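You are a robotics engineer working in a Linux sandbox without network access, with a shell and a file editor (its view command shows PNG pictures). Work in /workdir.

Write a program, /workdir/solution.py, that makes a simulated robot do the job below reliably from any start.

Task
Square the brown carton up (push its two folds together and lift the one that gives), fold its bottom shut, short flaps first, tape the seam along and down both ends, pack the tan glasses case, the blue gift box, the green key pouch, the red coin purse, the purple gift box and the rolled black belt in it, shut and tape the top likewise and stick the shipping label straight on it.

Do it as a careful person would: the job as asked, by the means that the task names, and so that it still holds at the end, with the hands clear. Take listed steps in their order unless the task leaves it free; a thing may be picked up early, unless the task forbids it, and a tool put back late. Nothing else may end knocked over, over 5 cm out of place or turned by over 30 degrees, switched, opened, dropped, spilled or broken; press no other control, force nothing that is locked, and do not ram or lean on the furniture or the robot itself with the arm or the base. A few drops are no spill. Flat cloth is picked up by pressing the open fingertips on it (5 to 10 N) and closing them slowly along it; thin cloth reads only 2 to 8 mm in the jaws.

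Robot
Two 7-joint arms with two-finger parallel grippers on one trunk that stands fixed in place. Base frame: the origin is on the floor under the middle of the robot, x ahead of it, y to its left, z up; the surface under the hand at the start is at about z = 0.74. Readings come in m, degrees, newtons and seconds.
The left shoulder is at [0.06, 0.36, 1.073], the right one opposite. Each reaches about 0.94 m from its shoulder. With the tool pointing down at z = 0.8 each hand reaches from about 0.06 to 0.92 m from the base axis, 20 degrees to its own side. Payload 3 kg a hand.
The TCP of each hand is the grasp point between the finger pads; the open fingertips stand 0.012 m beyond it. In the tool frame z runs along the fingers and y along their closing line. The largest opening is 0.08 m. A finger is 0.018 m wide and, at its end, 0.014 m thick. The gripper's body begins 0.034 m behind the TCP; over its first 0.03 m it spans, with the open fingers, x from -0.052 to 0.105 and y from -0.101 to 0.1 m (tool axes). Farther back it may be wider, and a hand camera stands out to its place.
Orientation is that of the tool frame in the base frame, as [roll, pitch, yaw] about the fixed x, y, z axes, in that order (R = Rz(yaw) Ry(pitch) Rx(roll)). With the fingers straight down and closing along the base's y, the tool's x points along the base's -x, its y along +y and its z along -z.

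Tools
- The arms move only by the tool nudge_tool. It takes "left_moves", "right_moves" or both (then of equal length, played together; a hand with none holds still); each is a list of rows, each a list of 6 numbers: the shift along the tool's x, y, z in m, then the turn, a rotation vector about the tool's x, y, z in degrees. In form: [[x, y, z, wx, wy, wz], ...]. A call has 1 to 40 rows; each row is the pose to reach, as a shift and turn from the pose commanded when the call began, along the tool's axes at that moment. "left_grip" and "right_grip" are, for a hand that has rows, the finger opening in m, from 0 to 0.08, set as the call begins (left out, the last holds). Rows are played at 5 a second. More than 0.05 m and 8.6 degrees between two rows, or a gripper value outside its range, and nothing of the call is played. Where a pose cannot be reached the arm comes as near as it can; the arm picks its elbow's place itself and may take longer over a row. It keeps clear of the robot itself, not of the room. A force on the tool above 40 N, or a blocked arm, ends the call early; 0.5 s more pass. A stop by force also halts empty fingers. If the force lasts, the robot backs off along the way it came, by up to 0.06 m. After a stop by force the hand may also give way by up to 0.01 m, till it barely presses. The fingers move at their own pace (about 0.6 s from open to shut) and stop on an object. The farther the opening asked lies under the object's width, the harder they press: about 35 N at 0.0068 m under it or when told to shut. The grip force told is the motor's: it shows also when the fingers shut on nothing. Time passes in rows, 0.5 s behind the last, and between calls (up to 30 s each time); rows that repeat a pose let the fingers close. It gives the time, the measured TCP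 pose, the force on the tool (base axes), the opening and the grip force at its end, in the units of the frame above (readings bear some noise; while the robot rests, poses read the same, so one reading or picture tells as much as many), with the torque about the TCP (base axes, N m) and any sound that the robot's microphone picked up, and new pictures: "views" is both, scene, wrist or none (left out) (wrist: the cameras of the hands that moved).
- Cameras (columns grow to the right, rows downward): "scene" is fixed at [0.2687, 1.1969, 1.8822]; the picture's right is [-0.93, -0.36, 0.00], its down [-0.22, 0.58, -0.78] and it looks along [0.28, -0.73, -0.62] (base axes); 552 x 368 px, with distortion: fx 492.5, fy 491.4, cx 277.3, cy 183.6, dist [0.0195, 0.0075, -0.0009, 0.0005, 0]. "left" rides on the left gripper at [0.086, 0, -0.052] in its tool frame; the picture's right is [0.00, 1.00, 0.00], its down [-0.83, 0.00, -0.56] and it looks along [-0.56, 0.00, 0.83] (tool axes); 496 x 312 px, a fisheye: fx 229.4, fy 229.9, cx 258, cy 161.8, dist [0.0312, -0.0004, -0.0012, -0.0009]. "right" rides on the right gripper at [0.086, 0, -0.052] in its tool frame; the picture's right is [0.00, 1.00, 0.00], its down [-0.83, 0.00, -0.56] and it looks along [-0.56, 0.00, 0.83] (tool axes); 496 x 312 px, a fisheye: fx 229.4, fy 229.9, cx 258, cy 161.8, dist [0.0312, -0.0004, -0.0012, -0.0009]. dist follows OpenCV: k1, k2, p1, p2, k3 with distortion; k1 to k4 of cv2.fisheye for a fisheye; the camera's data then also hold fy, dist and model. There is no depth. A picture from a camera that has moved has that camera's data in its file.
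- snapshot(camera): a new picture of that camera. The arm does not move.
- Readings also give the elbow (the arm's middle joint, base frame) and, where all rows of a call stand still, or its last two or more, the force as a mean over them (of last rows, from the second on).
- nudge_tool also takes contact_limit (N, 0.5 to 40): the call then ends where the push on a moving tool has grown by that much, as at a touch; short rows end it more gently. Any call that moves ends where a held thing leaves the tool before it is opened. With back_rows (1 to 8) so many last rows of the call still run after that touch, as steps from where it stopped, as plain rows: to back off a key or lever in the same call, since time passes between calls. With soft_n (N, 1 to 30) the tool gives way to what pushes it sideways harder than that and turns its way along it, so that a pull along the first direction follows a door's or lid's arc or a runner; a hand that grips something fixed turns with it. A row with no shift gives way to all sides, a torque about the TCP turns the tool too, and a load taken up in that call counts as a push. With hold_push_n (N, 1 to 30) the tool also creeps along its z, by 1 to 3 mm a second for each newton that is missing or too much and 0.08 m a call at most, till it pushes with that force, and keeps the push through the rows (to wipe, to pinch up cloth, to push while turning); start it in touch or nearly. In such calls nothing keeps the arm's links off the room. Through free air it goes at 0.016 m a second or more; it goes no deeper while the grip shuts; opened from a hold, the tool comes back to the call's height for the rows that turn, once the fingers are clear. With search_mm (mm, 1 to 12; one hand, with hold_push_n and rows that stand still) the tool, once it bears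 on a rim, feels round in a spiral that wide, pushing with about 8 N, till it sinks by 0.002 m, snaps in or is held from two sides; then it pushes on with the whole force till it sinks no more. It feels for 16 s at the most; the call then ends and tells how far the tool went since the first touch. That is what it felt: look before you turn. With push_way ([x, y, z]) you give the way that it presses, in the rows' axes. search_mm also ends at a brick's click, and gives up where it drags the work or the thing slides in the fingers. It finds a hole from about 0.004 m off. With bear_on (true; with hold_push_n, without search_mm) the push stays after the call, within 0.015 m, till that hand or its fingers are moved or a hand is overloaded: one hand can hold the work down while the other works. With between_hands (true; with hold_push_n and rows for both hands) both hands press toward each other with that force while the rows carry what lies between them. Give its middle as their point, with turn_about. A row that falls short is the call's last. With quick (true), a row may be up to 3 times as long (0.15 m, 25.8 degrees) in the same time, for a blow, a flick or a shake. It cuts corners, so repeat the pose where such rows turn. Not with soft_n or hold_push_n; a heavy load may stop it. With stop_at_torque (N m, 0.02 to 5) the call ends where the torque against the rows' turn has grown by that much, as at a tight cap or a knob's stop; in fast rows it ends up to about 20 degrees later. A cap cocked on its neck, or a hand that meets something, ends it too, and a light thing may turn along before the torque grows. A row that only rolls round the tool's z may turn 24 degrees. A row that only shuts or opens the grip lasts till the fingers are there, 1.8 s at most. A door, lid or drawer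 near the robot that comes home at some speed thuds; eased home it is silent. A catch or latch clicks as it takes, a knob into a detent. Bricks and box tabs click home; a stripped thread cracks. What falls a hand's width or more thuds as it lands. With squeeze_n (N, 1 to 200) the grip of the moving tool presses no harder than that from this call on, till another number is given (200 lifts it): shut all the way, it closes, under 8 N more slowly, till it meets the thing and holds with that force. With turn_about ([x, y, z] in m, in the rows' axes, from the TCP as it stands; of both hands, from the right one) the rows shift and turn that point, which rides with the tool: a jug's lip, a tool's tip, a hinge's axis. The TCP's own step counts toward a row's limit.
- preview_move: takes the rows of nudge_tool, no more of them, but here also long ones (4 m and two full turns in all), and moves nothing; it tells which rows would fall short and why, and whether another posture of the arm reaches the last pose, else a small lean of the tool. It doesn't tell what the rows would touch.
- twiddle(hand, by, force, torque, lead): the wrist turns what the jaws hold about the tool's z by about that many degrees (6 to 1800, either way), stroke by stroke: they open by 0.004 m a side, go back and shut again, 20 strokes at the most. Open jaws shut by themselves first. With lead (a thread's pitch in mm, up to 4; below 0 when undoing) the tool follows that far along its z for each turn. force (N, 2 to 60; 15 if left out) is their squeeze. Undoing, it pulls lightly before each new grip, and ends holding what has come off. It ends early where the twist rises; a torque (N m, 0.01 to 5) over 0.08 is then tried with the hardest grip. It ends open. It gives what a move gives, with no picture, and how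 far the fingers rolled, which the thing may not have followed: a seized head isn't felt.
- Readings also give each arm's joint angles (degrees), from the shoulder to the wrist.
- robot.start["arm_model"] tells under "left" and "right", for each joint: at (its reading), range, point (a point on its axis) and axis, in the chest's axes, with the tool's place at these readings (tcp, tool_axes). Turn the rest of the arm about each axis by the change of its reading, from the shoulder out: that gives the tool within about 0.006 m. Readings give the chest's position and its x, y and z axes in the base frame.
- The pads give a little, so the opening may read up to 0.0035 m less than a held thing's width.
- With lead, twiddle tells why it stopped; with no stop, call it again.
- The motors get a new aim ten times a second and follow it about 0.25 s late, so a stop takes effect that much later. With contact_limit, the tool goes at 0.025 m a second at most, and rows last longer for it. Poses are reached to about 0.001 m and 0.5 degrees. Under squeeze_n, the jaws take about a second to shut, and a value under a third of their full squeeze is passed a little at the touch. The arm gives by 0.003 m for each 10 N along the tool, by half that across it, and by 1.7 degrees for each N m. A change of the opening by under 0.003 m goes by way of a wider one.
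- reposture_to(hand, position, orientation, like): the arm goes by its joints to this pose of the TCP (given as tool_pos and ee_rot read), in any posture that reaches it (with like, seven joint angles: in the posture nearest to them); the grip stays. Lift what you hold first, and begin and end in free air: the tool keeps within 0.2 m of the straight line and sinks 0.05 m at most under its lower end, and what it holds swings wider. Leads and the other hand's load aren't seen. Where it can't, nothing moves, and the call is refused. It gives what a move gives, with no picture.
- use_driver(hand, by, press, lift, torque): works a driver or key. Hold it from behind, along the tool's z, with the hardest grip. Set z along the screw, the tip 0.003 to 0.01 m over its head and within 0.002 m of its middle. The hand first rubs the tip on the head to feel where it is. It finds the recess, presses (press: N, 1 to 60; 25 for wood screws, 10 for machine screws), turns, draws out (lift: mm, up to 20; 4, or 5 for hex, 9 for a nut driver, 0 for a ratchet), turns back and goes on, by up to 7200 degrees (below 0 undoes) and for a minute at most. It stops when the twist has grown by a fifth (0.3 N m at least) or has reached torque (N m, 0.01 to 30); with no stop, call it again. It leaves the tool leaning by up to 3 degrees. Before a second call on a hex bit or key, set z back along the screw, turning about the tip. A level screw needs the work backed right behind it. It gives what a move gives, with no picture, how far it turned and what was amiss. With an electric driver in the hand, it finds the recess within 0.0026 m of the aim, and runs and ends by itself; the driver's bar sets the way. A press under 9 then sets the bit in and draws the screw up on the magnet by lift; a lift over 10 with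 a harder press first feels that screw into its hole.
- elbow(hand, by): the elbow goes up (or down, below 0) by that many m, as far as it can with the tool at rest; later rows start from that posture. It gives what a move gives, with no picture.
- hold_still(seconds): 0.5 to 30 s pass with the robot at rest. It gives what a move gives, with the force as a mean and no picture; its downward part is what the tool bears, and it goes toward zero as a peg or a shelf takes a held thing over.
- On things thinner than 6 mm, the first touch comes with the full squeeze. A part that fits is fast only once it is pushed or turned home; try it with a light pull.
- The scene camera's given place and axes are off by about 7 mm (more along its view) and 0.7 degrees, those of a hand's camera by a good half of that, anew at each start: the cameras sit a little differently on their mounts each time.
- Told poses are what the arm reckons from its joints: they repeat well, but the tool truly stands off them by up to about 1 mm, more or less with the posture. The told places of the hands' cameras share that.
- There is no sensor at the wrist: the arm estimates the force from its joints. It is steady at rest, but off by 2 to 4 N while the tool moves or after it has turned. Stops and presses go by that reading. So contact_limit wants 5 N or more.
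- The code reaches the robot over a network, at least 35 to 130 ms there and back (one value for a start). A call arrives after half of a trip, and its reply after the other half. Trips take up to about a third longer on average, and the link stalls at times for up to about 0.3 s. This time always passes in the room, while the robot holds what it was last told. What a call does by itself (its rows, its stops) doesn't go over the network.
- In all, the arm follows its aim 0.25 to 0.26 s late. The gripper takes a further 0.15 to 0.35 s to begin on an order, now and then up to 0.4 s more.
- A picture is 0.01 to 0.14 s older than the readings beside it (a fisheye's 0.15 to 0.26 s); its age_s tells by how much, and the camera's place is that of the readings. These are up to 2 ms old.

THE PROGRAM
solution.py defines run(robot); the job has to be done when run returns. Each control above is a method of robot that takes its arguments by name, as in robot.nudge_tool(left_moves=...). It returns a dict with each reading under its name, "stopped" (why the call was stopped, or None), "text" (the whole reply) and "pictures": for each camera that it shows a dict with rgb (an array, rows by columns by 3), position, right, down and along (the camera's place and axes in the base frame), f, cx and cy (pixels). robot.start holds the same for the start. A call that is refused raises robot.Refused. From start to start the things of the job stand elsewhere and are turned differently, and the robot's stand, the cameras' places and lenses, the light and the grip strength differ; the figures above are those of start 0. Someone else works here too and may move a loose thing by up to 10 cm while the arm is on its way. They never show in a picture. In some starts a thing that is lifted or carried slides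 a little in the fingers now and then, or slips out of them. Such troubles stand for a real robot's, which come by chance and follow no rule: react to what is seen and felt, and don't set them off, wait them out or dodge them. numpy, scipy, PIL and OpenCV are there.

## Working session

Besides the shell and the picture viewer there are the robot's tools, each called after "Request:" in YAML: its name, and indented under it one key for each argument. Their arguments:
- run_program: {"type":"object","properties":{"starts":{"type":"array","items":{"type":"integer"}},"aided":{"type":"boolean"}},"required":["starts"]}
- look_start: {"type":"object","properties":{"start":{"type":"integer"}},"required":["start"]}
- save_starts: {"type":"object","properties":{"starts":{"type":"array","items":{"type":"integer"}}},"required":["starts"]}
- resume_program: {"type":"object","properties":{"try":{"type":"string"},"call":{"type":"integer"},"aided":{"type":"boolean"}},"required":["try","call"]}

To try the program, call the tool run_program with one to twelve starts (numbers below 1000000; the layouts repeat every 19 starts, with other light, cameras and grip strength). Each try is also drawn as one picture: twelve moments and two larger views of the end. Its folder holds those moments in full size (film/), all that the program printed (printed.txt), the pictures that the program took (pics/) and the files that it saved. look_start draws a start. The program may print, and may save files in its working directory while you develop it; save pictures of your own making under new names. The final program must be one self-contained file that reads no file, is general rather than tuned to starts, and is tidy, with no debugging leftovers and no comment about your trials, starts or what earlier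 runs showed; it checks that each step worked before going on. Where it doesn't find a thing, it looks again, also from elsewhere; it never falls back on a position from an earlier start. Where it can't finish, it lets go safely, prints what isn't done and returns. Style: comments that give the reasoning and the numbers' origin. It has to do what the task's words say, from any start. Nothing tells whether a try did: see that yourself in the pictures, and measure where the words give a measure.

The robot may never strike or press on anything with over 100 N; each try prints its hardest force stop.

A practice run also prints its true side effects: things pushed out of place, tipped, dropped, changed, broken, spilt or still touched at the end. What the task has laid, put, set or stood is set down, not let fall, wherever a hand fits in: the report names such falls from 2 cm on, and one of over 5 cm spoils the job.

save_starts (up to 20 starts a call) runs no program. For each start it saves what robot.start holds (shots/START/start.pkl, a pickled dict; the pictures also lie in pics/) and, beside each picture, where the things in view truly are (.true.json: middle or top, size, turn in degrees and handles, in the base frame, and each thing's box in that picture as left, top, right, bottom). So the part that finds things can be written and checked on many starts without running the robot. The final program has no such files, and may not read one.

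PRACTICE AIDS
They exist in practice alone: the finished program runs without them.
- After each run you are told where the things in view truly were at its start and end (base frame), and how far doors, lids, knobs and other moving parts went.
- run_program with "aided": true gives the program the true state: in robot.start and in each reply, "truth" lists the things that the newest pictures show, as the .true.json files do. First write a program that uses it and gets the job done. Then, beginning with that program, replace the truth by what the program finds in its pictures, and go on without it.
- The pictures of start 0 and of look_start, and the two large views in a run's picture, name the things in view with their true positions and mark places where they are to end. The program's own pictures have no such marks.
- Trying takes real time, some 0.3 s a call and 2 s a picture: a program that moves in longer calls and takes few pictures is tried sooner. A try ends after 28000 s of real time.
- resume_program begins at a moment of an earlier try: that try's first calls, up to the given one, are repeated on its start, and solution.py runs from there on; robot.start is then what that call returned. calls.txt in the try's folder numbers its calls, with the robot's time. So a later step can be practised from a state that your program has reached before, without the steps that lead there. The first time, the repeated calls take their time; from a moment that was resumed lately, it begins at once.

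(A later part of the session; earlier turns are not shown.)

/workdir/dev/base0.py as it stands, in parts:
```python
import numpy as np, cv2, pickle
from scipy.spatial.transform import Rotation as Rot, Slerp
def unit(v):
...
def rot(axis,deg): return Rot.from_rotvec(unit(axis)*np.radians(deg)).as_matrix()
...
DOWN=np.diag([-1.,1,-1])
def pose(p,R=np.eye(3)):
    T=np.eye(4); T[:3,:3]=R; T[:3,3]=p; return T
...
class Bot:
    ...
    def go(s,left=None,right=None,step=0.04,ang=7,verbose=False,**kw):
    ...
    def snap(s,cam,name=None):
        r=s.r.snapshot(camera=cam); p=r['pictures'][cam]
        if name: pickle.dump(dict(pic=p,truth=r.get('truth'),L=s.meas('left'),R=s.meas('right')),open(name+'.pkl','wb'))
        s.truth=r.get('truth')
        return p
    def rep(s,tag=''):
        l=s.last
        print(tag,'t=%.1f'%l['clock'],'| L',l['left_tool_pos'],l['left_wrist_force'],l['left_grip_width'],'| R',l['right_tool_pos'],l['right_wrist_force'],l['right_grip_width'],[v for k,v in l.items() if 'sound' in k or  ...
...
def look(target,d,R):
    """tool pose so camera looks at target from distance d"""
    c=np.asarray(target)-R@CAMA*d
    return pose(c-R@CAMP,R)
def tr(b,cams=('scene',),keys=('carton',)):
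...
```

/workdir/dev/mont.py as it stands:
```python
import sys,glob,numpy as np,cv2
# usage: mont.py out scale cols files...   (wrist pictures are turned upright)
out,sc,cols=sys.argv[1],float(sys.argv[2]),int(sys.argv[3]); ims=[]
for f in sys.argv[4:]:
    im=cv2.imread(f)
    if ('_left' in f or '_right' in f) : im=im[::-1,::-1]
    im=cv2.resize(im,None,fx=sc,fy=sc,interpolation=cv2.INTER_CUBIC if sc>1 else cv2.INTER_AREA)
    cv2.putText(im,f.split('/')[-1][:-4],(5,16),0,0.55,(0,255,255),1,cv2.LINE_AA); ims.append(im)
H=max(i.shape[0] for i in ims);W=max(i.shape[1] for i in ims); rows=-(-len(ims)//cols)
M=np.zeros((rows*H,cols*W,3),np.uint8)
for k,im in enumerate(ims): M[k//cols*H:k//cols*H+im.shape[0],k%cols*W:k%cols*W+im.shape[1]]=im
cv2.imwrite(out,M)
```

View /workdir/v/a.png

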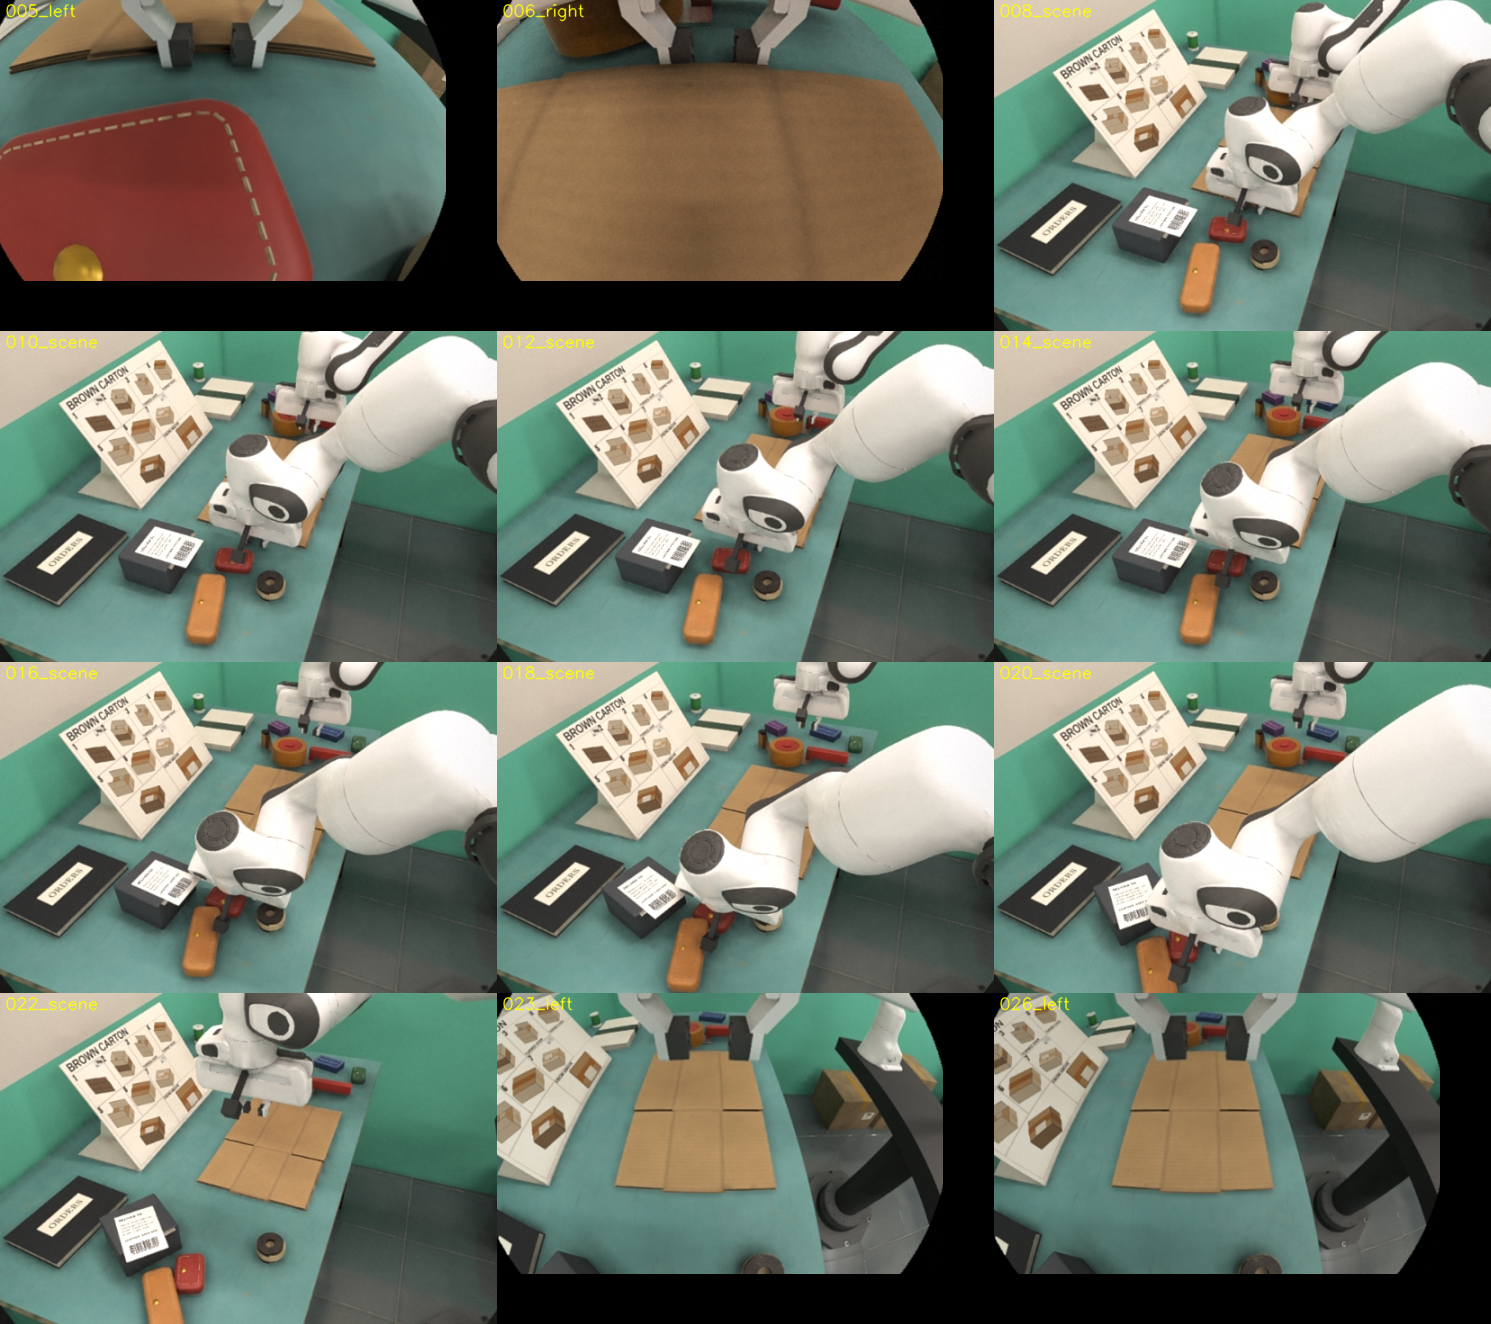

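View /workdir/v/b.png

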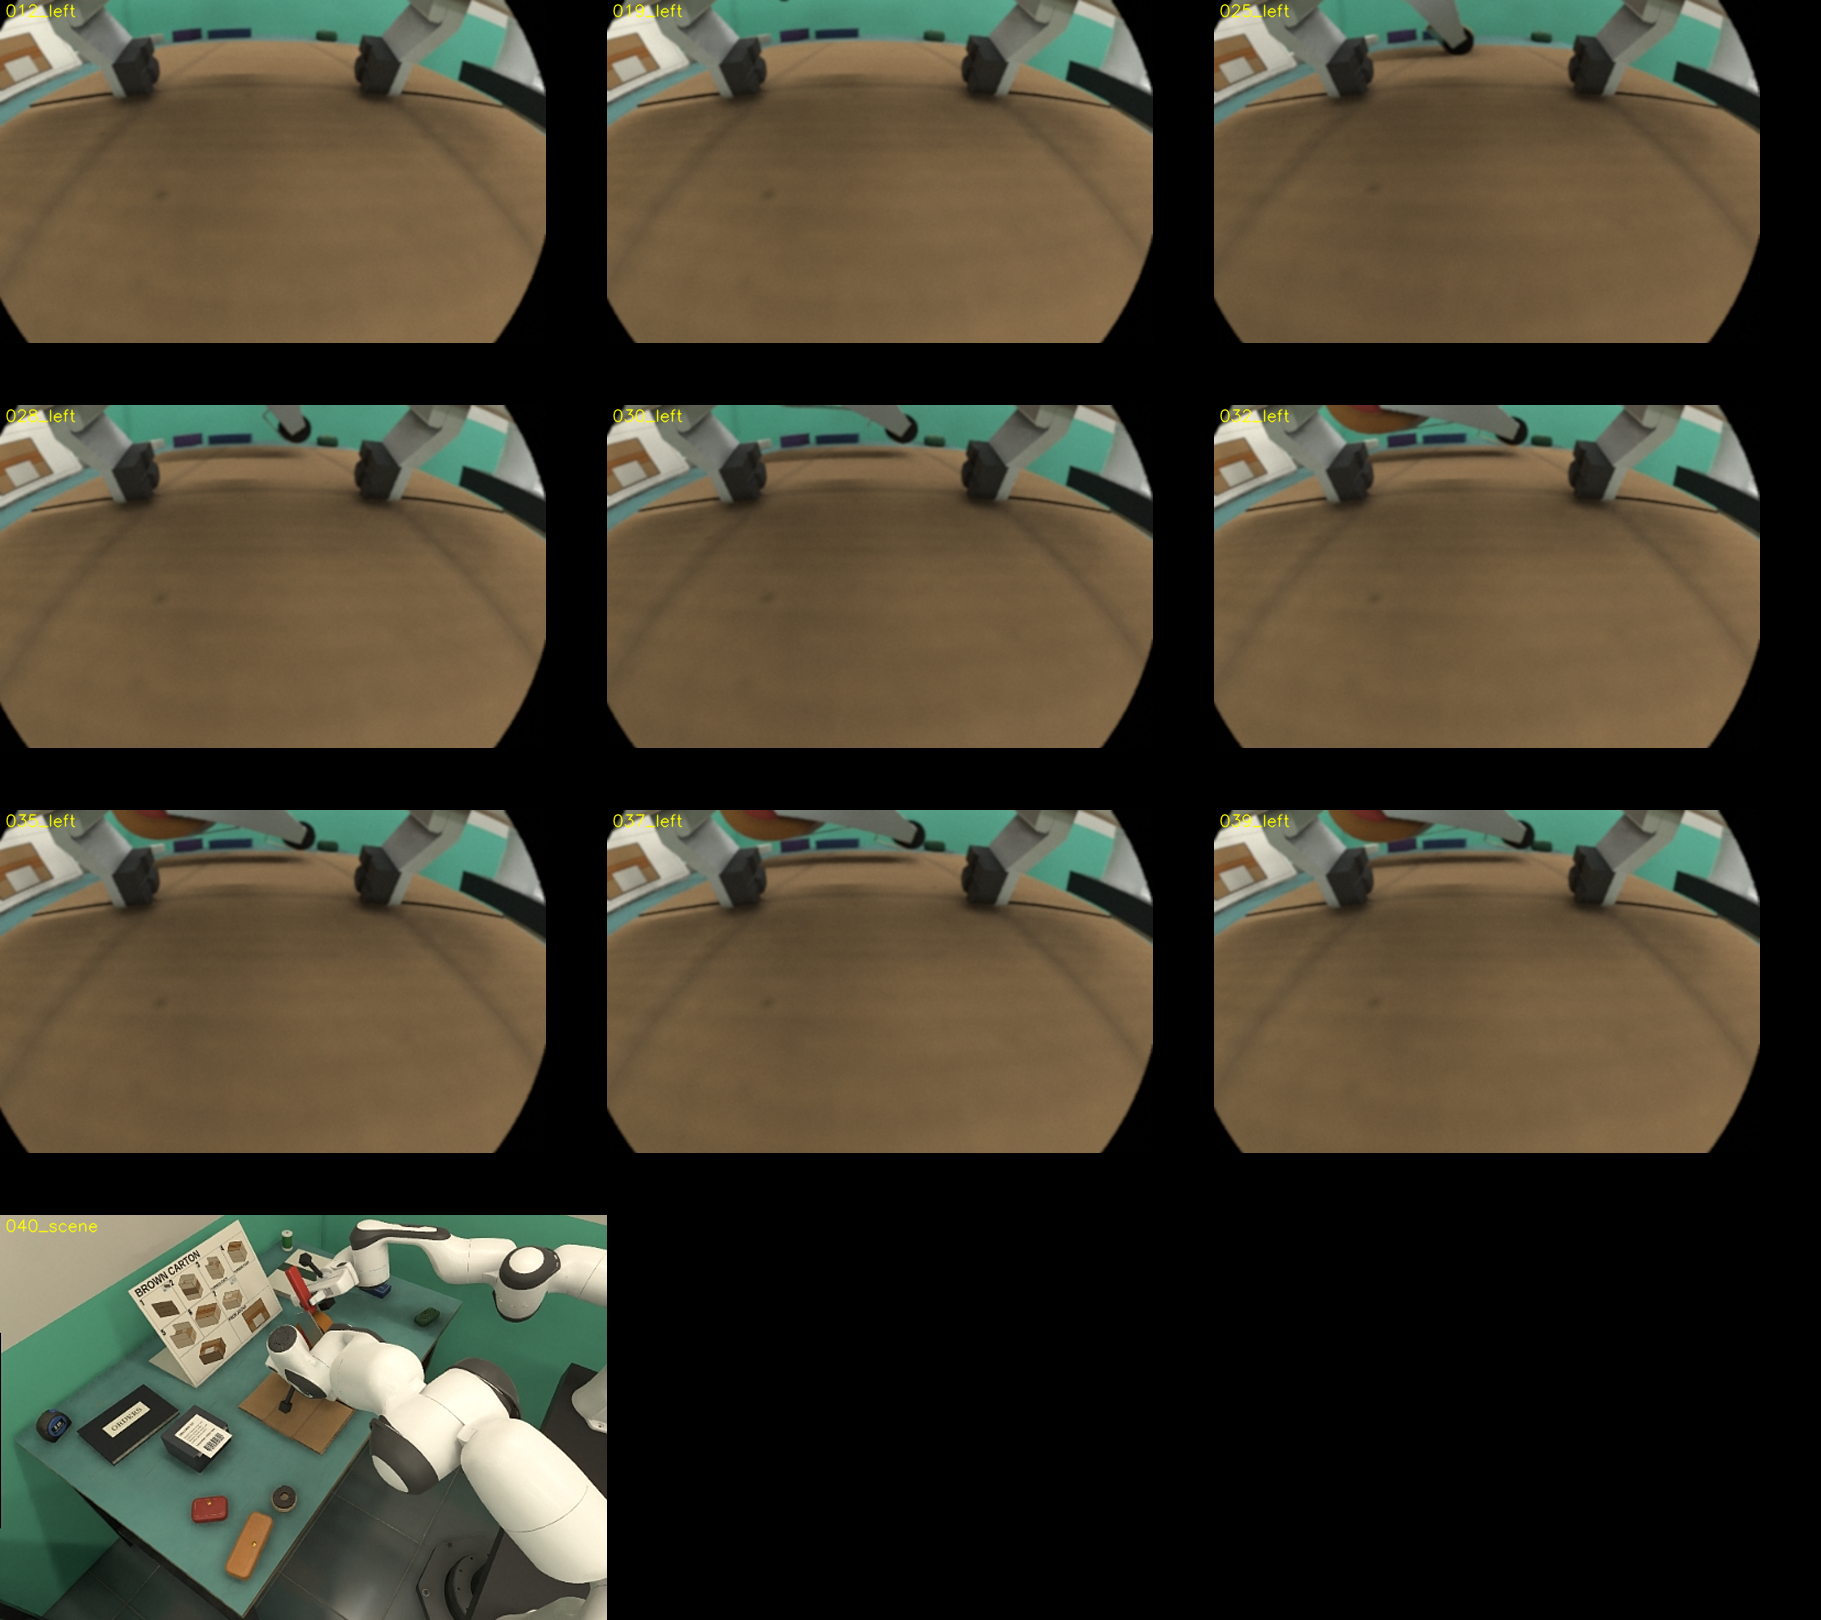

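```bash
cd /workdir; cat > dev/cam0.py <<'E'
def project(p,P):
    P=np.asarray(P,float); d=P-p['position']
    x,y,z=d@p['right'],d@p['down'],d@p['along']; k=p['dist']
    if p['model']=='fisheye':
        r=np.hypot(x,y)+1e-12; t=np.arctan2(r,z); t2=t*t
        s=t*(1+t2*(k[0]+t2*(k[1]+t2*(k[2]+t2*k[3]))))/r; u,v=x*s,y*s
    else:
        x,y=x/z,y/z; r2=x*x+y*y; g=1+r2*(k[0]+r2*(k[1]+r2*k[4]))
        u=x*g+2*k[2]*x*y+k[3]*(r2+2*x*x); v=y*g+k[2]*(r2+2*y*y)+2*k[3]*x*y
    return np.stack([p['cx']+p['f']*u,p['cy']+p['fy']*v],-1)
def ortho(p,o,eu,ev,nu,nv,res):
    U,V=np.meshgrid(np.arange(nu),np.arange(nv))
    P=np.asarray(o)+res*(U[...,None]*np.asarray(eu)+V[...,None]*np.asarray(ev))
    m=project(p,P).astype(np.float32)
    return cv2.remap(p['rgb'],m[...,0],m[...,1],cv2.INTER_CUBIC)
E
cat > /tmp/m.py <<'E'
exec(open('dev/base0.py').read());exec(open('dev/cam0.py').read())
out=[]
for n in ('g1','g2','g5'):
    p=pickle.load(open(f'runs/002_start2/{n}.pkl','rb'))['pic']
    im=ortho(p,[0.72,-0.28,0.793],X,-Y,500,375,0.0004)
    for i in range(0,500,50): cv2.line(im,(i,0),(i,375),(255,255,255),1); cv2.putText(im,'%d'%(720+i*0.4),(i+2,12),0,0.4,(255,255,0))
    for i in range(0,375,50): cv2.line(im,(0,i),(500,i),(255,255,255),1); cv2.putText(im,'%d'%(280+i*0.4),(2,i-2),0,0.4,(255,255,0))
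    out.append(im)
d=pickle.load(open('runs/003_start2/n3.pkl','rb'));T=d['R']
im=ortho(d['pic'],(T@[-0.02,0.087,0.026,1])[:3],-T[:3,0],-T[:3,1],500,375,0.0004)
for i in range(0,500,50): cv2.line(im,(i,0),(i,375),(255,255,255),1);cv2.line(im,(0,i),(500,i),(255,255,255),1)
out.append(im)
z=[cv2.resize(cv2.imread(f'runs/004_start15/pics/{n}_left.png')[::-1,::-1][0:75,150:350],(500,188),interpolation=cv2.INTER_CUBIC)[...,::-1] for n in('025','028','030','032')]
M=np.hstack([np.vstack([np.hstack(out[:2]),np.hstack(out[2:])]),np.vstack(z)[:750]])
cv2.imwrite('v/a.png',M[...,::-1])
E
python3 /tmp/m.py
```

```text
(no output)
```

View /workdir/v/a.png

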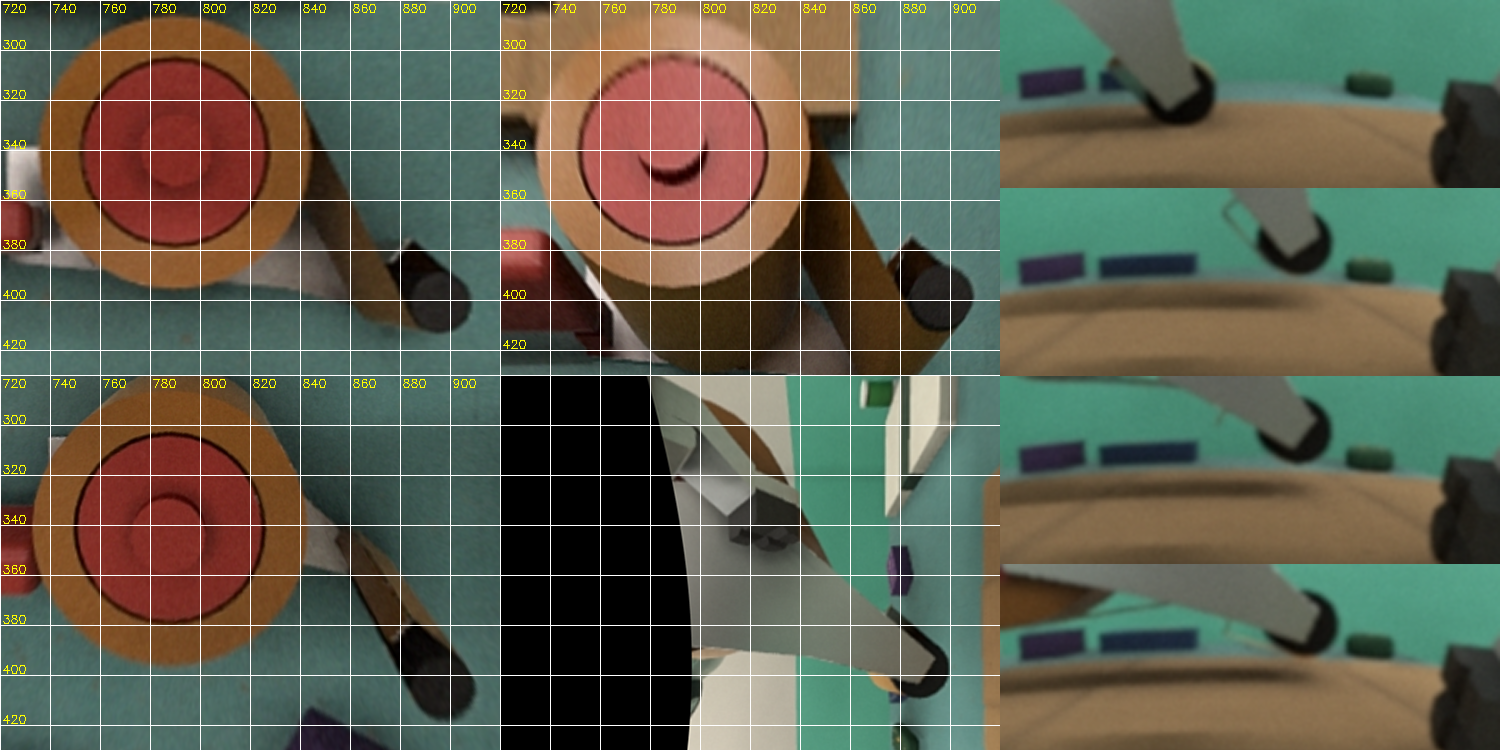

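```bash
cd /workdir; python3 - <<'E'
t=open('dev/base0.py').read()
a=t.index("    def rep(s");b=t.index("CAMP=")
t=t[:a]+'''    def rep(s,tag='',hs='LR'):
        l=s.last; o=''
        for h in('left','right'):
            if h[0].upper() in hs: o+=' |%s %s F%s w%.1f'%(h[0].upper(),' '.join('%.0f'%(x*1000) for x in l[h+'_tool_pos']),np.round(l[h+'_wrist_force']).astype(int),l[h+'_grip_width']*1000)
        print(tag,o,*[v for k,v in l.items() if 'sound' in k or 'hear' in k or 'micro' in k])
'''+t[b:]
t=t.replace("import numpy as np, cv2, pickle\n","import numpy as np, cv2, pickle, builtins\ndef print(*a):\n    with open('log.txt','a') as f: builtins.print(*a,file=f)\n")
open('dev/base0.py','w').write(t)
E
cat > dev/e2.py <<'E'
def square(b):
    RL=rot(X,-5)@rot(Z,-90)@DOWN; RR=rot(X,0)@rot(Z,-90)@DOWN
    def tl(p,R): return pose(np.array(p)-R@np.array([-0.009,0,0.012]),R)
    def tR(p,R): return pose(np.array(p)-R@np.array([0.009,0,0.012]),R)
    x=0.712
    b.go(left=tl([x,0.165,0.9],RL),right=tR([x,-0.262,0.9],RR),left_grip=0.02,right_grip=0.02); b.rep()
    b.go(left=tl([x,0.16,0.743],RL),right=tR([x,-0.259,0.743],RR),step=0.02); b.rep()
    b.go(left=tl([x,0.14,0.743],RL),contact_limit=12); b.rep()
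    yl=(b.cmd['left']@[-0.009,0,0.012,1])[1]; print(yl)
    b.go(left=tl([x,yl-0.005,0.743],RL)); b.rep()
    tr(b,('left',),('wall',))
    def P(th):
        t=np.radians(th); d=0.166*(1-np.cos(t))
        return tl([x,yl-d-0.005,0.743+0.018*np.sin(np.radians(min(20,th/3)))],rot(X,-5-min(20,th/3))@rot(Z,-90)@DOWN),tR([x,-0.259,0.743+0.166*(np.sin(t)-0.035)],RR)
    p=2
    for th in (10,20,30,45,60,75):
        W=[P(a) for a in np.linspace(p,th,6)[1:]]; p=th
        b.go(left=[w[0] for w in W],right=[w[1] for w in W],step=0.01); b.rep(str(th))
        tr(b,('scene',),('wall',))
NOSE=np.array([-0.196,-0.034,0])
def gun(b):
    b.go(right=pose([0.70,-0.317,0.86],DOWN),left=pose([0.7,0.25,1.0],rot(Z,-90)@DOWN),right_grip=0.05)
    b.go(right=pose([0.70,-0.317,0.769],DOWN))
    b.go(right=[b.cmd['right']]*3,right_grip=0)
    b.go(right=pose([0.70,-0.317,1.0],DOWN),step=0.02); b.rep()
    RG=np.array([Z,-Y,X]).T
    def G(p,a=0):
        R=rot(X,a)@RG
        return pose(np.array(p)-R@NOSE,R)
    x=0.74;y=-0.1;a=35
    b.go(right=G([x,y,0.87],a));b.go(right=G([x,y,0.785],a),left=pose([0.74,0.16,0.78],rot(Z,-90)@rot(Y,-25)@DOWN)); b.rep()
    b.go(left=pose([0.74,0.16,0.74],rot(Z,-90)@rot(Y,-25)@DOWN),contact_limit=15); b.rep()
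    b.go(left=pose([0,0,-0.004])@b.cmd['left']); b.rep()
    for z in (0.77,0.765,0.762,0.759,0.756):
        b.go(right=G([x,y,z],a)); b.rep(str(z))
    tr(b,('left',),('gun','tape'))
    for y in (-0.09,-0.08,-0.06,-0.02):
        b.go(right=G([x,y,z],a),step=0.005); b.rep(str(y))
    tr(b,('left',),('gun','tape'))
    b.go(right=G([x,0.0,z+0.03],a),step=0.005); b.rep('up')
    tr(b,('left','scene'),('gun','tape'))
def run(robot):
    b=Bot(robot)
    k=robot.start['left_tool_pos'][1]
    if abs(k-0.2195)<1e-3: gun(b)
    if abs(k-0.1903)<1e-3: square(b)
E
cat > dev/show.sh <<'E'
#!/bin/bash
# show.sh runfolder out scale cols
cd /workdir; cat $1/log.txt; python3 dev/mont.py v/$2.png ${3:-0.9} ${4:-3} $(ls $1/pics/*.png | grep -v /000_)
E
chmod +x dev/show.sh
cat dev/base0.py dev/e2.py > solution.py
```

```text
(no output)
```

Request:
run_program:
  starts: [2,15]
  aided: true

```text
start 2: the program ran to its end; ended at 18 s after 17 calls; force stops 0; side effects: order carton right is still touched; order carton left is still touched; picture: runs/005_start2/film.png
truly, at the start (base frame, m): brown carton middle [0.738, 0.035, 0.742], turned -90.0 degrees; tan glasses case middle [0.737, 0.368, 0.756], turned 106.0 degrees; brown carton inside top [0.693, 0.035, 0.828], turned -90.0 degrees; blue gift box middle [0.707, -0.547, 0.751], turned -17.0 degrees; green key pouch middle [0.595, -0.501, 0.751], turned 97.0 degrees; red coin purse middle [0.735, 0.24, 0.752], turned -167.0 degrees; purple gift box middle [0.88, -0.517, 0.754], turned 151.0 degrees; rolled black belt middle [0.64, 0.277, 0.755], turned 103.0 degrees; shipping label middle [0.848, 0.3, 0.815], turned -90.0 degrees; brown carton right bottom flap middle [0.648, -0.17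, 0.745], turned to -0.0 degrees (shut 90.0, open 0.0); brown carton back bottom flap middle [0.644, -0.135, 0.752], turned to 0.0 degrees (shut 90.0, open 0.0); brown carton left bottom flap middle [0.648, 0.07, 0.749], turned to 0.0 degrees (shut 90.0, open 0.0); brown carton back wall middle [0.738, -0.135, 0.752], turned to 178.0 degrees (shut 90.0, open 0.0); brown carton front bottom flap middle [0.644, 0.035, 0.742], turned to 0.0 degrees (shut 90.0, open 0.0); red tape gun middle [0.752, -0.35, 0.769], turned 0.0 degrees; brown carton left wall middle [0.738, 0.07, 0.749], turned to 2.0 degrees (shut 90.0, open 0.0)
truly, at the end (base frame, m): brown carton middle [0.74, -0.113, 0.743], turned -90.0 degrees; tan glasses case middle [0.737, 0.368, 0.756], turned 106.0 degrees; blue gift box middle [0.707, -0.547, 0.751], turned -17.0 degrees; green key pouch middle [0.595, -0.501, 0.751], turned 97.0 degrees; red coin purse middle [0.735, 0.24, 0.752], turned -167.0 degrees; purple gift box middle [0.88, -0.517, 0.754], turned 151.0 degrees; rolled black belt middle [0.64, 0.277, 0.755], turned 103.0 degrees; shipping label middle [0.848, 0.3, 0.815], turned -90.0 degrees; brown carton left wall middle [0.739, 0.002, 0.829], turned to 84.6 degrees (shut 90.0, open 0.0); brown carton left bottom flap middle [0.649, 0.002, 0.829], turned to -0.0 degrees (shut 90.0, open 0.0); brown carton back wall middle [0.74, -0.127, 0.916], turned to 95.4 degrees (shut 90.0, open 0.0); brown carton left top flap middle [0.829, 0.003, 0.829], turned to 0.0 degrees (shut 90.0, open 0.0); brown carton back bottom flap middle [0.646, -0.127, 0.916], turned to -0.0 degrees (shut 90.0, open 0.0); brown carton front bottom flap middle [0.646, -0.114, 0.744], turned to 0.7 degrees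 (shut 90.0, open 0.0); brown carton back top flap middle [0.834, -0.126, 0.916], turned to 0.1 degrees (shut 90.0, open 0.0); brown carton front top flap middle [0.834, -0.112, 0.744], turned to 0.8 degrees (shut 90.0, open 0.0)
truly, parts that move: brown carton right bottom flap turns from 90 (shut) to 0 (open) degrees: -0 at the start, -0 to -0 on the way, -0 at the end; brown carton back bottom flap turns from 90 (shut) to 0 (open) degrees: 0 at the start, 0 to 0 on the way, -0 at the end; brown carton left bottom flap turns from 90 (shut) to 0 (open) degrees: 0 at the start, 0 to 0 on the way, -0 at the end; brown carton back wall turns from 90 (shut) to 0 (open) degrees: 178 at the start, 95.4 to 178 on the way, 95.4 at the end; brown carton front bottom flap turns from 90 (shut) to 0 (open) degrees: 0 at the start, 0 to 0.8 on the way, 0.7 at the end; brown carton left wall turns from 90 (shut) to 0 (open) degrees: 2 at the start, 2 to 84.6 on the way, 84.6 at the end; brown carton left top flap turns from 90 (shut) to 0 (open) degrees: 0 at the start, 0 to 0 on the way, 0 at the end; brown carton back top flap turns from 90 (shut) to 0 (open) degrees: 0.1 at the start, 0.1 to 0.1 on the way, 0.1 at the end

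start 15: the program ran to its end; ended at 32 s after 22 calls; force stops 0; side effects: order carton left is still touched; order carton left bottom is still touched; order carton left top is still touched; order gun is still touched; picture: runs/005_start15/film.png
truly, at the start (base frame, m): brown carton middle [0.738, 0.085, 0.742], turned -90.0 degrees; tan glasses case middle [0.608, 0.483, 0.756], turned -77.0 degrees; brown carton inside top [0.693, 0.085, 0.828], turned -90.0 degrees; blue gift box middle [0.819, -0.485, 0.751], turned 177.0 degrees; green key pouch middle [0.603, -0.438, 0.751], turned 75.0 degrees; red coin purse middle [0.736, 0.469, 0.752], turned 40.0 degrees; purple gift box middle [0.919, -0.475, 0.754], turned -99.0 degrees; rolled black belt middle [0.61, 0.356, 0.755], turned -43.0 degrees; shipping label middle [0.848, 0.35, 0.815], turned -90.0 degrees; brown carton back bottom flap middle [0.644, -0.085, 0.752], turned to 0.0 degrees (shut 90.0, open 0.0); brown carton back wall middle [0.738, -0.085, 0.752], turned to 178.0 degrees (shut 90.0, open 0.0); brown carton left bottom flap middle [0.648, 0.12, 0.749], turned to 0.0 degrees (shut 90.0, open 0.0); brown carton front bottom flap middle [0.644, 0.085, 0.742], turned to 0.0 degrees (shut 90.0, open 0.0); red tape gun middle [0.752, -0.3, 0.769], turned 0.0 degrees; brown carton back top flap middle [0.832, -0.085, 0.752], turned to 0.0 degrees (shut 90.0, open 0.0); brown carton left wall middle [0.738, 0.12, 0.749], turned to 2.0 degrees (shut 90.0, open 0.0)
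truly, at the end (base frame, m): brown carton middle [0.739, 0.085, 0.742], turned -90.0 degrees; tan glasses case middle [0.608, 0.483, 0.756], turned -77.0 degrees; blue gift box middle [0.819, -0.485, 0.751], turned 177.0 degrees; green key pouch middle [0.603, -0.438, 0.751], turned 75.0 degrees; red coin purse middle [0.736, 0.469, 0.752], turned 40.0 degrees; purple gift box middle [0.919, -0.475, 0.754], turned -99.0 degrees; rolled black belt middle [0.61, 0.356, 0.755], turned -43.0 degrees; shipping label middle [0.848, 0.35, 0.815], turned -90.0 degrees; brown carton left wall middle [0.739, 0.12, 0.749], turned to 2.0 degrees (shut 90.0, open 0.0); red tape gun middle [0.739, -0.124, 0.876], turned 90.0 degrees; brown carton left top flap middle [0.829, 0.12, 0.749], turned to 0.0 degrees (shut 90.0, open 0.0); brown carton left bottom flap middle [0.649, 0.12, 0.749], turned to 0.0 degrees (shut 90.0, open 0.0); brown carton front top flap middle [0.833, 0.085, 0.742], turned to 0.0 degrees (shut 90.0, open 0.0); brown carton front bottom flap middle [0.645, 0.085, 0.742], turned to 0.0 degrees (shut 90.0, open 0.0); brown carton back wall middle [0.739, -0.085, 0.752], turned to 178.0 degrees (shut 90.0, open 0.0); brown carton back bottom flap middle [0.645, -0.085, 0.752], turned to 0.0 degrees (shut 90.0, open 0.0)
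truly, parts that move: brown carton back bottom flap turns from 90 (shut) to 0 (open) degrees: 0 at the start, 0 to 0 on the way, 0 at the end; brown carton back wall turns from 90 (shut) to 0 (open) degrees: 178 at the start, 178 to 178 on the way, 178 at the end; brown carton left bottom flap turns from 90 (shut) to 0 (open) degrees: 0 at the start, 0 to 0 on the way, 0 at the end; brown carton front bottom flap turns from 90 (shut) to 0 (open) degrees: 0 at the start, 0 to 0 on the way, 0 at the end; brown carton back top flap turns from 90 (shut) to 0 (open) degrees: 0 at the start, 0 to 0 on the way, 0 at the end; brown carton left wall turns from 90 (shut) to 0 (open) degrees: 2 at the start, 2 to 2 on the way, 2 at the end; brown carton left top flap turns from 90 (shut) to 0 (open) degrees: 0 at the start, 0 to 0 on the way, 0 at the end; brown carton front top flap turns from 90 (shut) to 0 (open) degrees: 0 at the start, 0 to 0 on the way, 0 at the end
```

```bash
cd /workdir; dev/show.sh runs/005_start2 a 0.7 4; dev/show.sh runs/005_start15 b 1.3 2
```

```text
  |L 712 174 912 F[ 0 -7  7] w19.5 |R 712 -271 912 F[ 2  4 -2] w20.3
  |L 712 170 754 F[ 0 -6  8] w19.5 |R 712 -269 755 F[1 4 0] w20.3
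resync left stopped in row 1 (left hand): the force on the tool changed by as much [0.0053 0.2943]
  |L 713 155 754 F[ 0  2 -1] w19.5 |R 712 -274 755 F[ 1  3 -2] w20.3
0.14522737834537952
  |L 711 153 754 F[0 6 1] w19.5 |R 713 -275 755 F[0 0 0] w20.3
   TRUTH left wall=2; back wall=178
10  |L 712 152 754 F[ 0  6 -2] w19.5 |R 712 -277 778 F[ 2 -1 -1] w20.3
   TRUTH left wall=2; back wall=178
20  |L 712 148 754 F[ 0 11 -2] w19.5 |R 713 -278 806 F[ 1 -7  0] w20.3
   TRUTH left wall=2; back wall=178
resync right  [0.0147 0.878 ]
30  |L 712 140 754 F[ 2 18 -3] w19.5 |R 713 -283 833 F[  1 -15   2] w20.3
   TRUTH left wall=2; back wall=178
45  |L 712 111 755 F[ 1 12  0] w19.5 |R 713 -264 871 F[ 2 -7  8] w20.3
   TRUTH left wall=50.8; back wall=129.2
60  |L 711 72 756 F[ 1  4 -2] w19.5 |R 712 -260 893 F[2 0 2] w20.3
   TRUTH left wall=68.8; back wall=111.2
75  |L 712 32 757 F[1 5 0] w19.5 |R 712 -260 910 F[ 1  0 -2] w20.3
   TRUTH left wall=84.6; back wall=95.4
  |L 701 250 1000 F[ 0 -2 -3] w80.0 |R 700 -317 999 F[ 0  0 -6] w21.8
  |L 740 160 780 F[ 0 -2 -3] w80.0 |R 739 -241 926 F[ 1  2 -4] w21.8
resync left stopped in row 1 (left hand): the force on the tool changed by as much [0.0235 0.2236]
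  |L 741 160 764 F[-2  0  2] w80.0 |R 739 -241 926 F[ 1  0 -6] w21.8
  |L 741 160 763 F[-3  0  8] w80.0 |R 739 -241 926 F[ 1  0 -6] w21.8
0.77  |L 741 160 763 F[-3  1  8] w80.0 |R 739 -241 912 F[ 1  1 -6] w21.8
0.765  |L 741 160 763 F[-3  1  8] w80.0 |R 739 -241 907 F[ 0  0 -5] w21.8
0.762  |L 741 160 763 F[-3  1  8] w80.0 |R 739 -240 904 F[ 0  2 -2] w21.8
0.759  |L 741 160 763 F[-2  0  7] w80.0 |R 740 -242 903 F[ 1 -1  3] w21.8
0.756  |L 741 160 763 F[-2  0  7] w80.0 |R 740 -242 901 F[ 0 -2  4] w21.8
   TRUTH red tape gun [0.74, -0.225, 0.85] yaw 90.0 tilt 90
-0.09  |L 741 160 763 F[-2 -1  6] w80.0 |R 740 -232 901 F[ 0 -2  3] w21.8
-0.08  |L 741 160 763 F[-2  0  7] w80.0 |R 740 -222 901 F[-1 -2  3] w21.8
-0.06  |L 741 160 763 F[-1  0  6] w80.0 |R 740 -202 901 F[ 0 -2  4] w21.8
-0.02  |L 741 160 763 F[-2  0  7] w80.0 |R 740 -162 900 F[ 0 -2  2] w21.8
   TRUTH red tape gun [0.74, -0.144, 0.849] yaw 90.0 tilt 90
up  |L 741 160 763 F[-2  1  7] w80.0 |R 739 -140 927 F[-1  2 -8] w21.8
   TRUTH red tape gun [0.739, -0.124, 0.876] yaw 90.0 tilt 90
```

View /workdir/v/a.png

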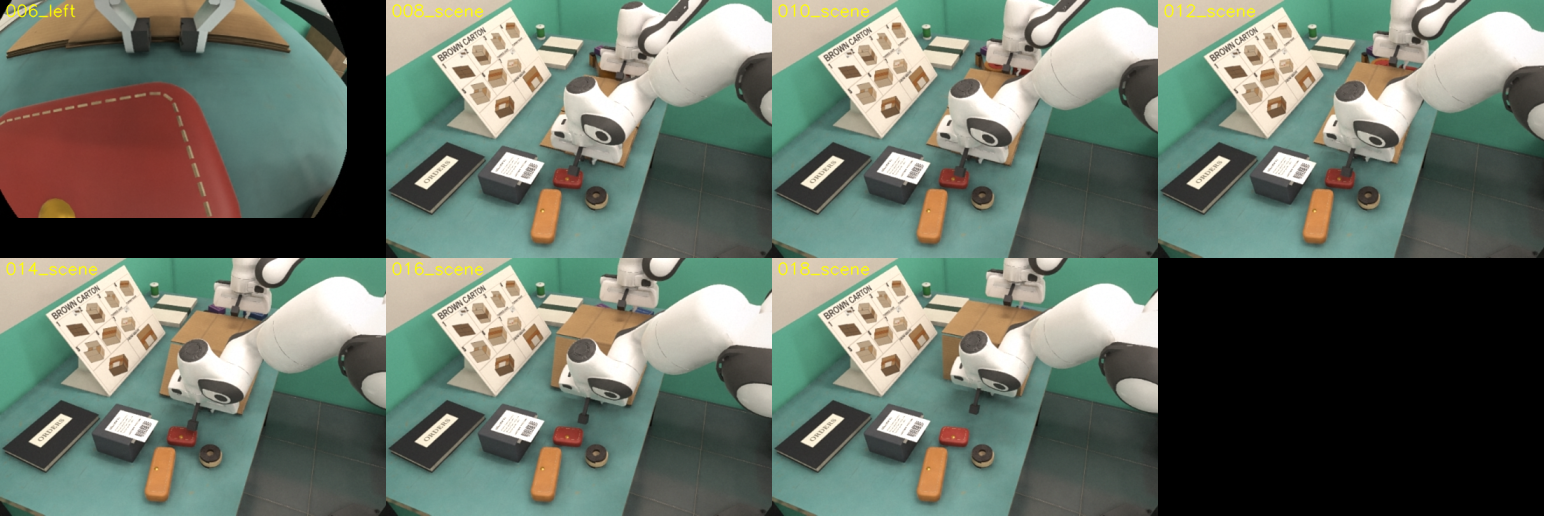

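View /workdir/v/b.png

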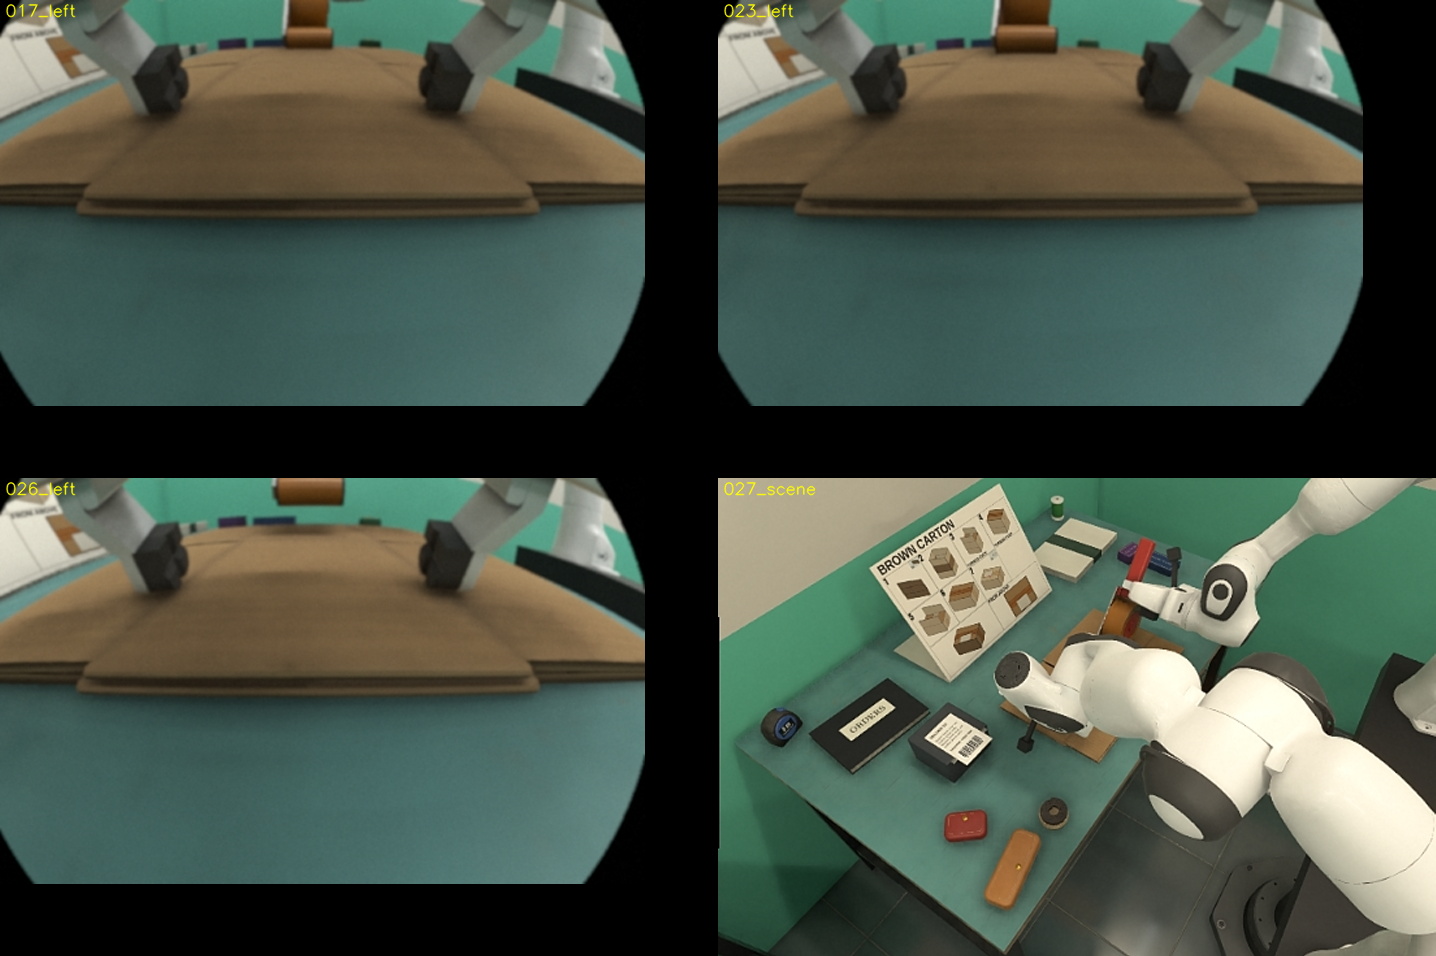

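```bash
cd /workdir; cat > dev/e2.py <<'E'
def square(b):
    R0=b.cmd['right'];L0=b.cmd['left']
    b.go(right=pose([0,-0.02,0.08])@R0); b.rep(); tr(b,('scene',),('wall',))
    b.r.hold_still(seconds=10); tr(b,('scene',),('wall',))
    b.go(left=[pose([0,0.05,0.25])@L0,pose([0.45,0.1,1.0],DOWN),look([0.68,-0.13,0.82],0.35,rot(Y,-35)@DOWN)]); tr(b,('left',))
    print(b.truth)
def gun(b):
    b.go(left=pose([0,0,0.2])@b.cmd['left'])
    b.go(left=look([0.74,-0.03,0.77],0.28,rot(Z,-120)@DOWN)); b.snap('left')
    b.go(right=pose([0,0.0,0.1])@b.cmd['right'],step=0.01);b.rep(); b.snap('left')
def run(robot):
    b=Bot(robot)
    if robot.start['left_grip_width']>0.05: gun(b)
    else: square(b)
E
cat dev/base0.py dev/e2.py > solution.py
```

```text
(no output)
```

Request:
resume_program:
  try: "005_start2"
  call: 16
  aided: true

```text
start 2: the program ran to its end; ended at 36 s after 6 calls; force stops 0; side effects: none; picture: runs/006_start2/film.png
truly, at the start (base frame, m): brown carton middle [0.738, 0.035, 0.742], turned -90.0 degrees; tan glasses case middle [0.737, 0.368, 0.756], turned 106.0 degrees; brown carton inside top [0.693, 0.035, 0.828], turned -90.0 degrees; blue gift box middle [0.707, -0.547, 0.751], turned -17.0 degrees; green key pouch middle [0.595, -0.501, 0.751], turned 97.0 degrees; red coin purse middle [0.735, 0.24, 0.752], turned -167.0 degrees; purple gift box middle [0.88, -0.517, 0.754], turned 151.0 degrees; rolled black belt middle [0.64, 0.277, 0.755], turned 103.0 degrees; shipping label middle [0.848, 0.3, 0.815], turned -90.0 degrees; brown carton right bottom flap middle [0.648, -0.17, 0.745], turned to -0.0 degrees (shut 90.0, open 0.0); brown carton back bottom flap middle [0.644, -0.135, 0.752], turned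 to 0.0 degrees (shut 90.0, open 0.0); brown carton left bottom flap middle [0.648, 0.07, 0.749], turned to 0.0 degrees (shut 90.0, open 0.0); brown carton back wall middle [0.738, -0.135, 0.752], turned to 178.0 degrees (shut 90.0, open 0.0); brown carton front bottom flap middle [0.644, 0.035, 0.742], turned to 0.0 degrees (shut 90.0, open 0.0); red tape gun middle [0.752, -0.35, 0.769], turned 0.0 degrees; brown carton left wall middle [0.738, 0.07, 0.749], turned to 2.0 degrees (shut 90.0, open 0.0)
truly, at the end (base frame, m): brown carton middle [0.739, -0.065, 0.742], turned -90.0 degrees; tan glasses case middle [0.737, 0.368, 0.756], turned 106.0 degrees; brown carton inside top [0.694, -0.065, 0.828], turned -90.0 degrees; blue gift box middle [0.707, -0.547, 0.751], turned -17.0 degrees; green key pouch middle [0.595, -0.501, 0.751], turned 97.0 degrees; red coin purse middle [0.735, 0.24, 0.752], turned -167.0 degrees; purple gift box middle [0.88, -0.517, 0.754], turned 151.0 degrees; rolled black belt middle [0.64, 0.277, 0.755], turned 103.0 degrees; shipping label middle [0.848, 0.3, 0.815], turned -90.0 degrees; brown carton back wall middle [0.74, -0.216, 0.822], turned to 153.3 degrees (shut 90.0, open 0.0); brown carton back bottom flap middle [0.646, -0.217, 0.822], turned to 0.0 degrees (shut 90.0, open 0.0); brown carton right wall middle [0.74, -0.262, 0.78], turned to 26.7 degrees (shut 90.0, open 0.0); brown carton back top flap middle [0.833, -0.216, 0.822], turned to 0.1 degrees (shut 90.0, open 0.0); brown carton right bottom flap middle [0.65, -0.262, 0.78], turned to -0.2 degrees (shut 90.0, open 0.0); brown carton right top flap middle [0.83, -0.261, 0.78], turned to -0.2 degrees (shut 90.0, open 0.0); red tape gun middle [0.752, -0.355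, 0.769], turned 0.0 degrees
truly, parts that move: brown carton right bottom flap turns from 90 (shut) to 0 (open) degrees: -0 at the start, -0.2 to -0 on the way, -0.2 at the end; brown carton back bottom flap turns from 90 (shut) to 0 (open) degrees: 0 at the start, 0 to 0 on the way, 0 at the end; brown carton left bottom flap turns from 90 (shut) to 0 (open) degrees: 0 at the start, 0 to 0 on the way, -0 at the end; brown carton back wall turns from 90 (shut) to 0 (open) degrees: 178 at the start, 95.4 to 178 on the way, 153.3 at the end; brown carton front bottom flap turns from 90 (shut) to 0 (open) degrees: 0 at the start, 0 to 0.8 on the way, 0.6 at the end; brown carton left wall turns from 90 (shut) to 0 (open) degrees: 2 at the start, 2 to 84.6 on the way, 26.7 at the end; brown carton left top flap turns from 90 (shut) to 0 (open) degrees: 0 at the start, 0 to 0 on the way, 0 at the end; brown carton back top flap turns from 90 (shut) to 0 (open) degrees: 0.1 at the start, 0.1 to 0.1 on the way, 0.1 at the end
```

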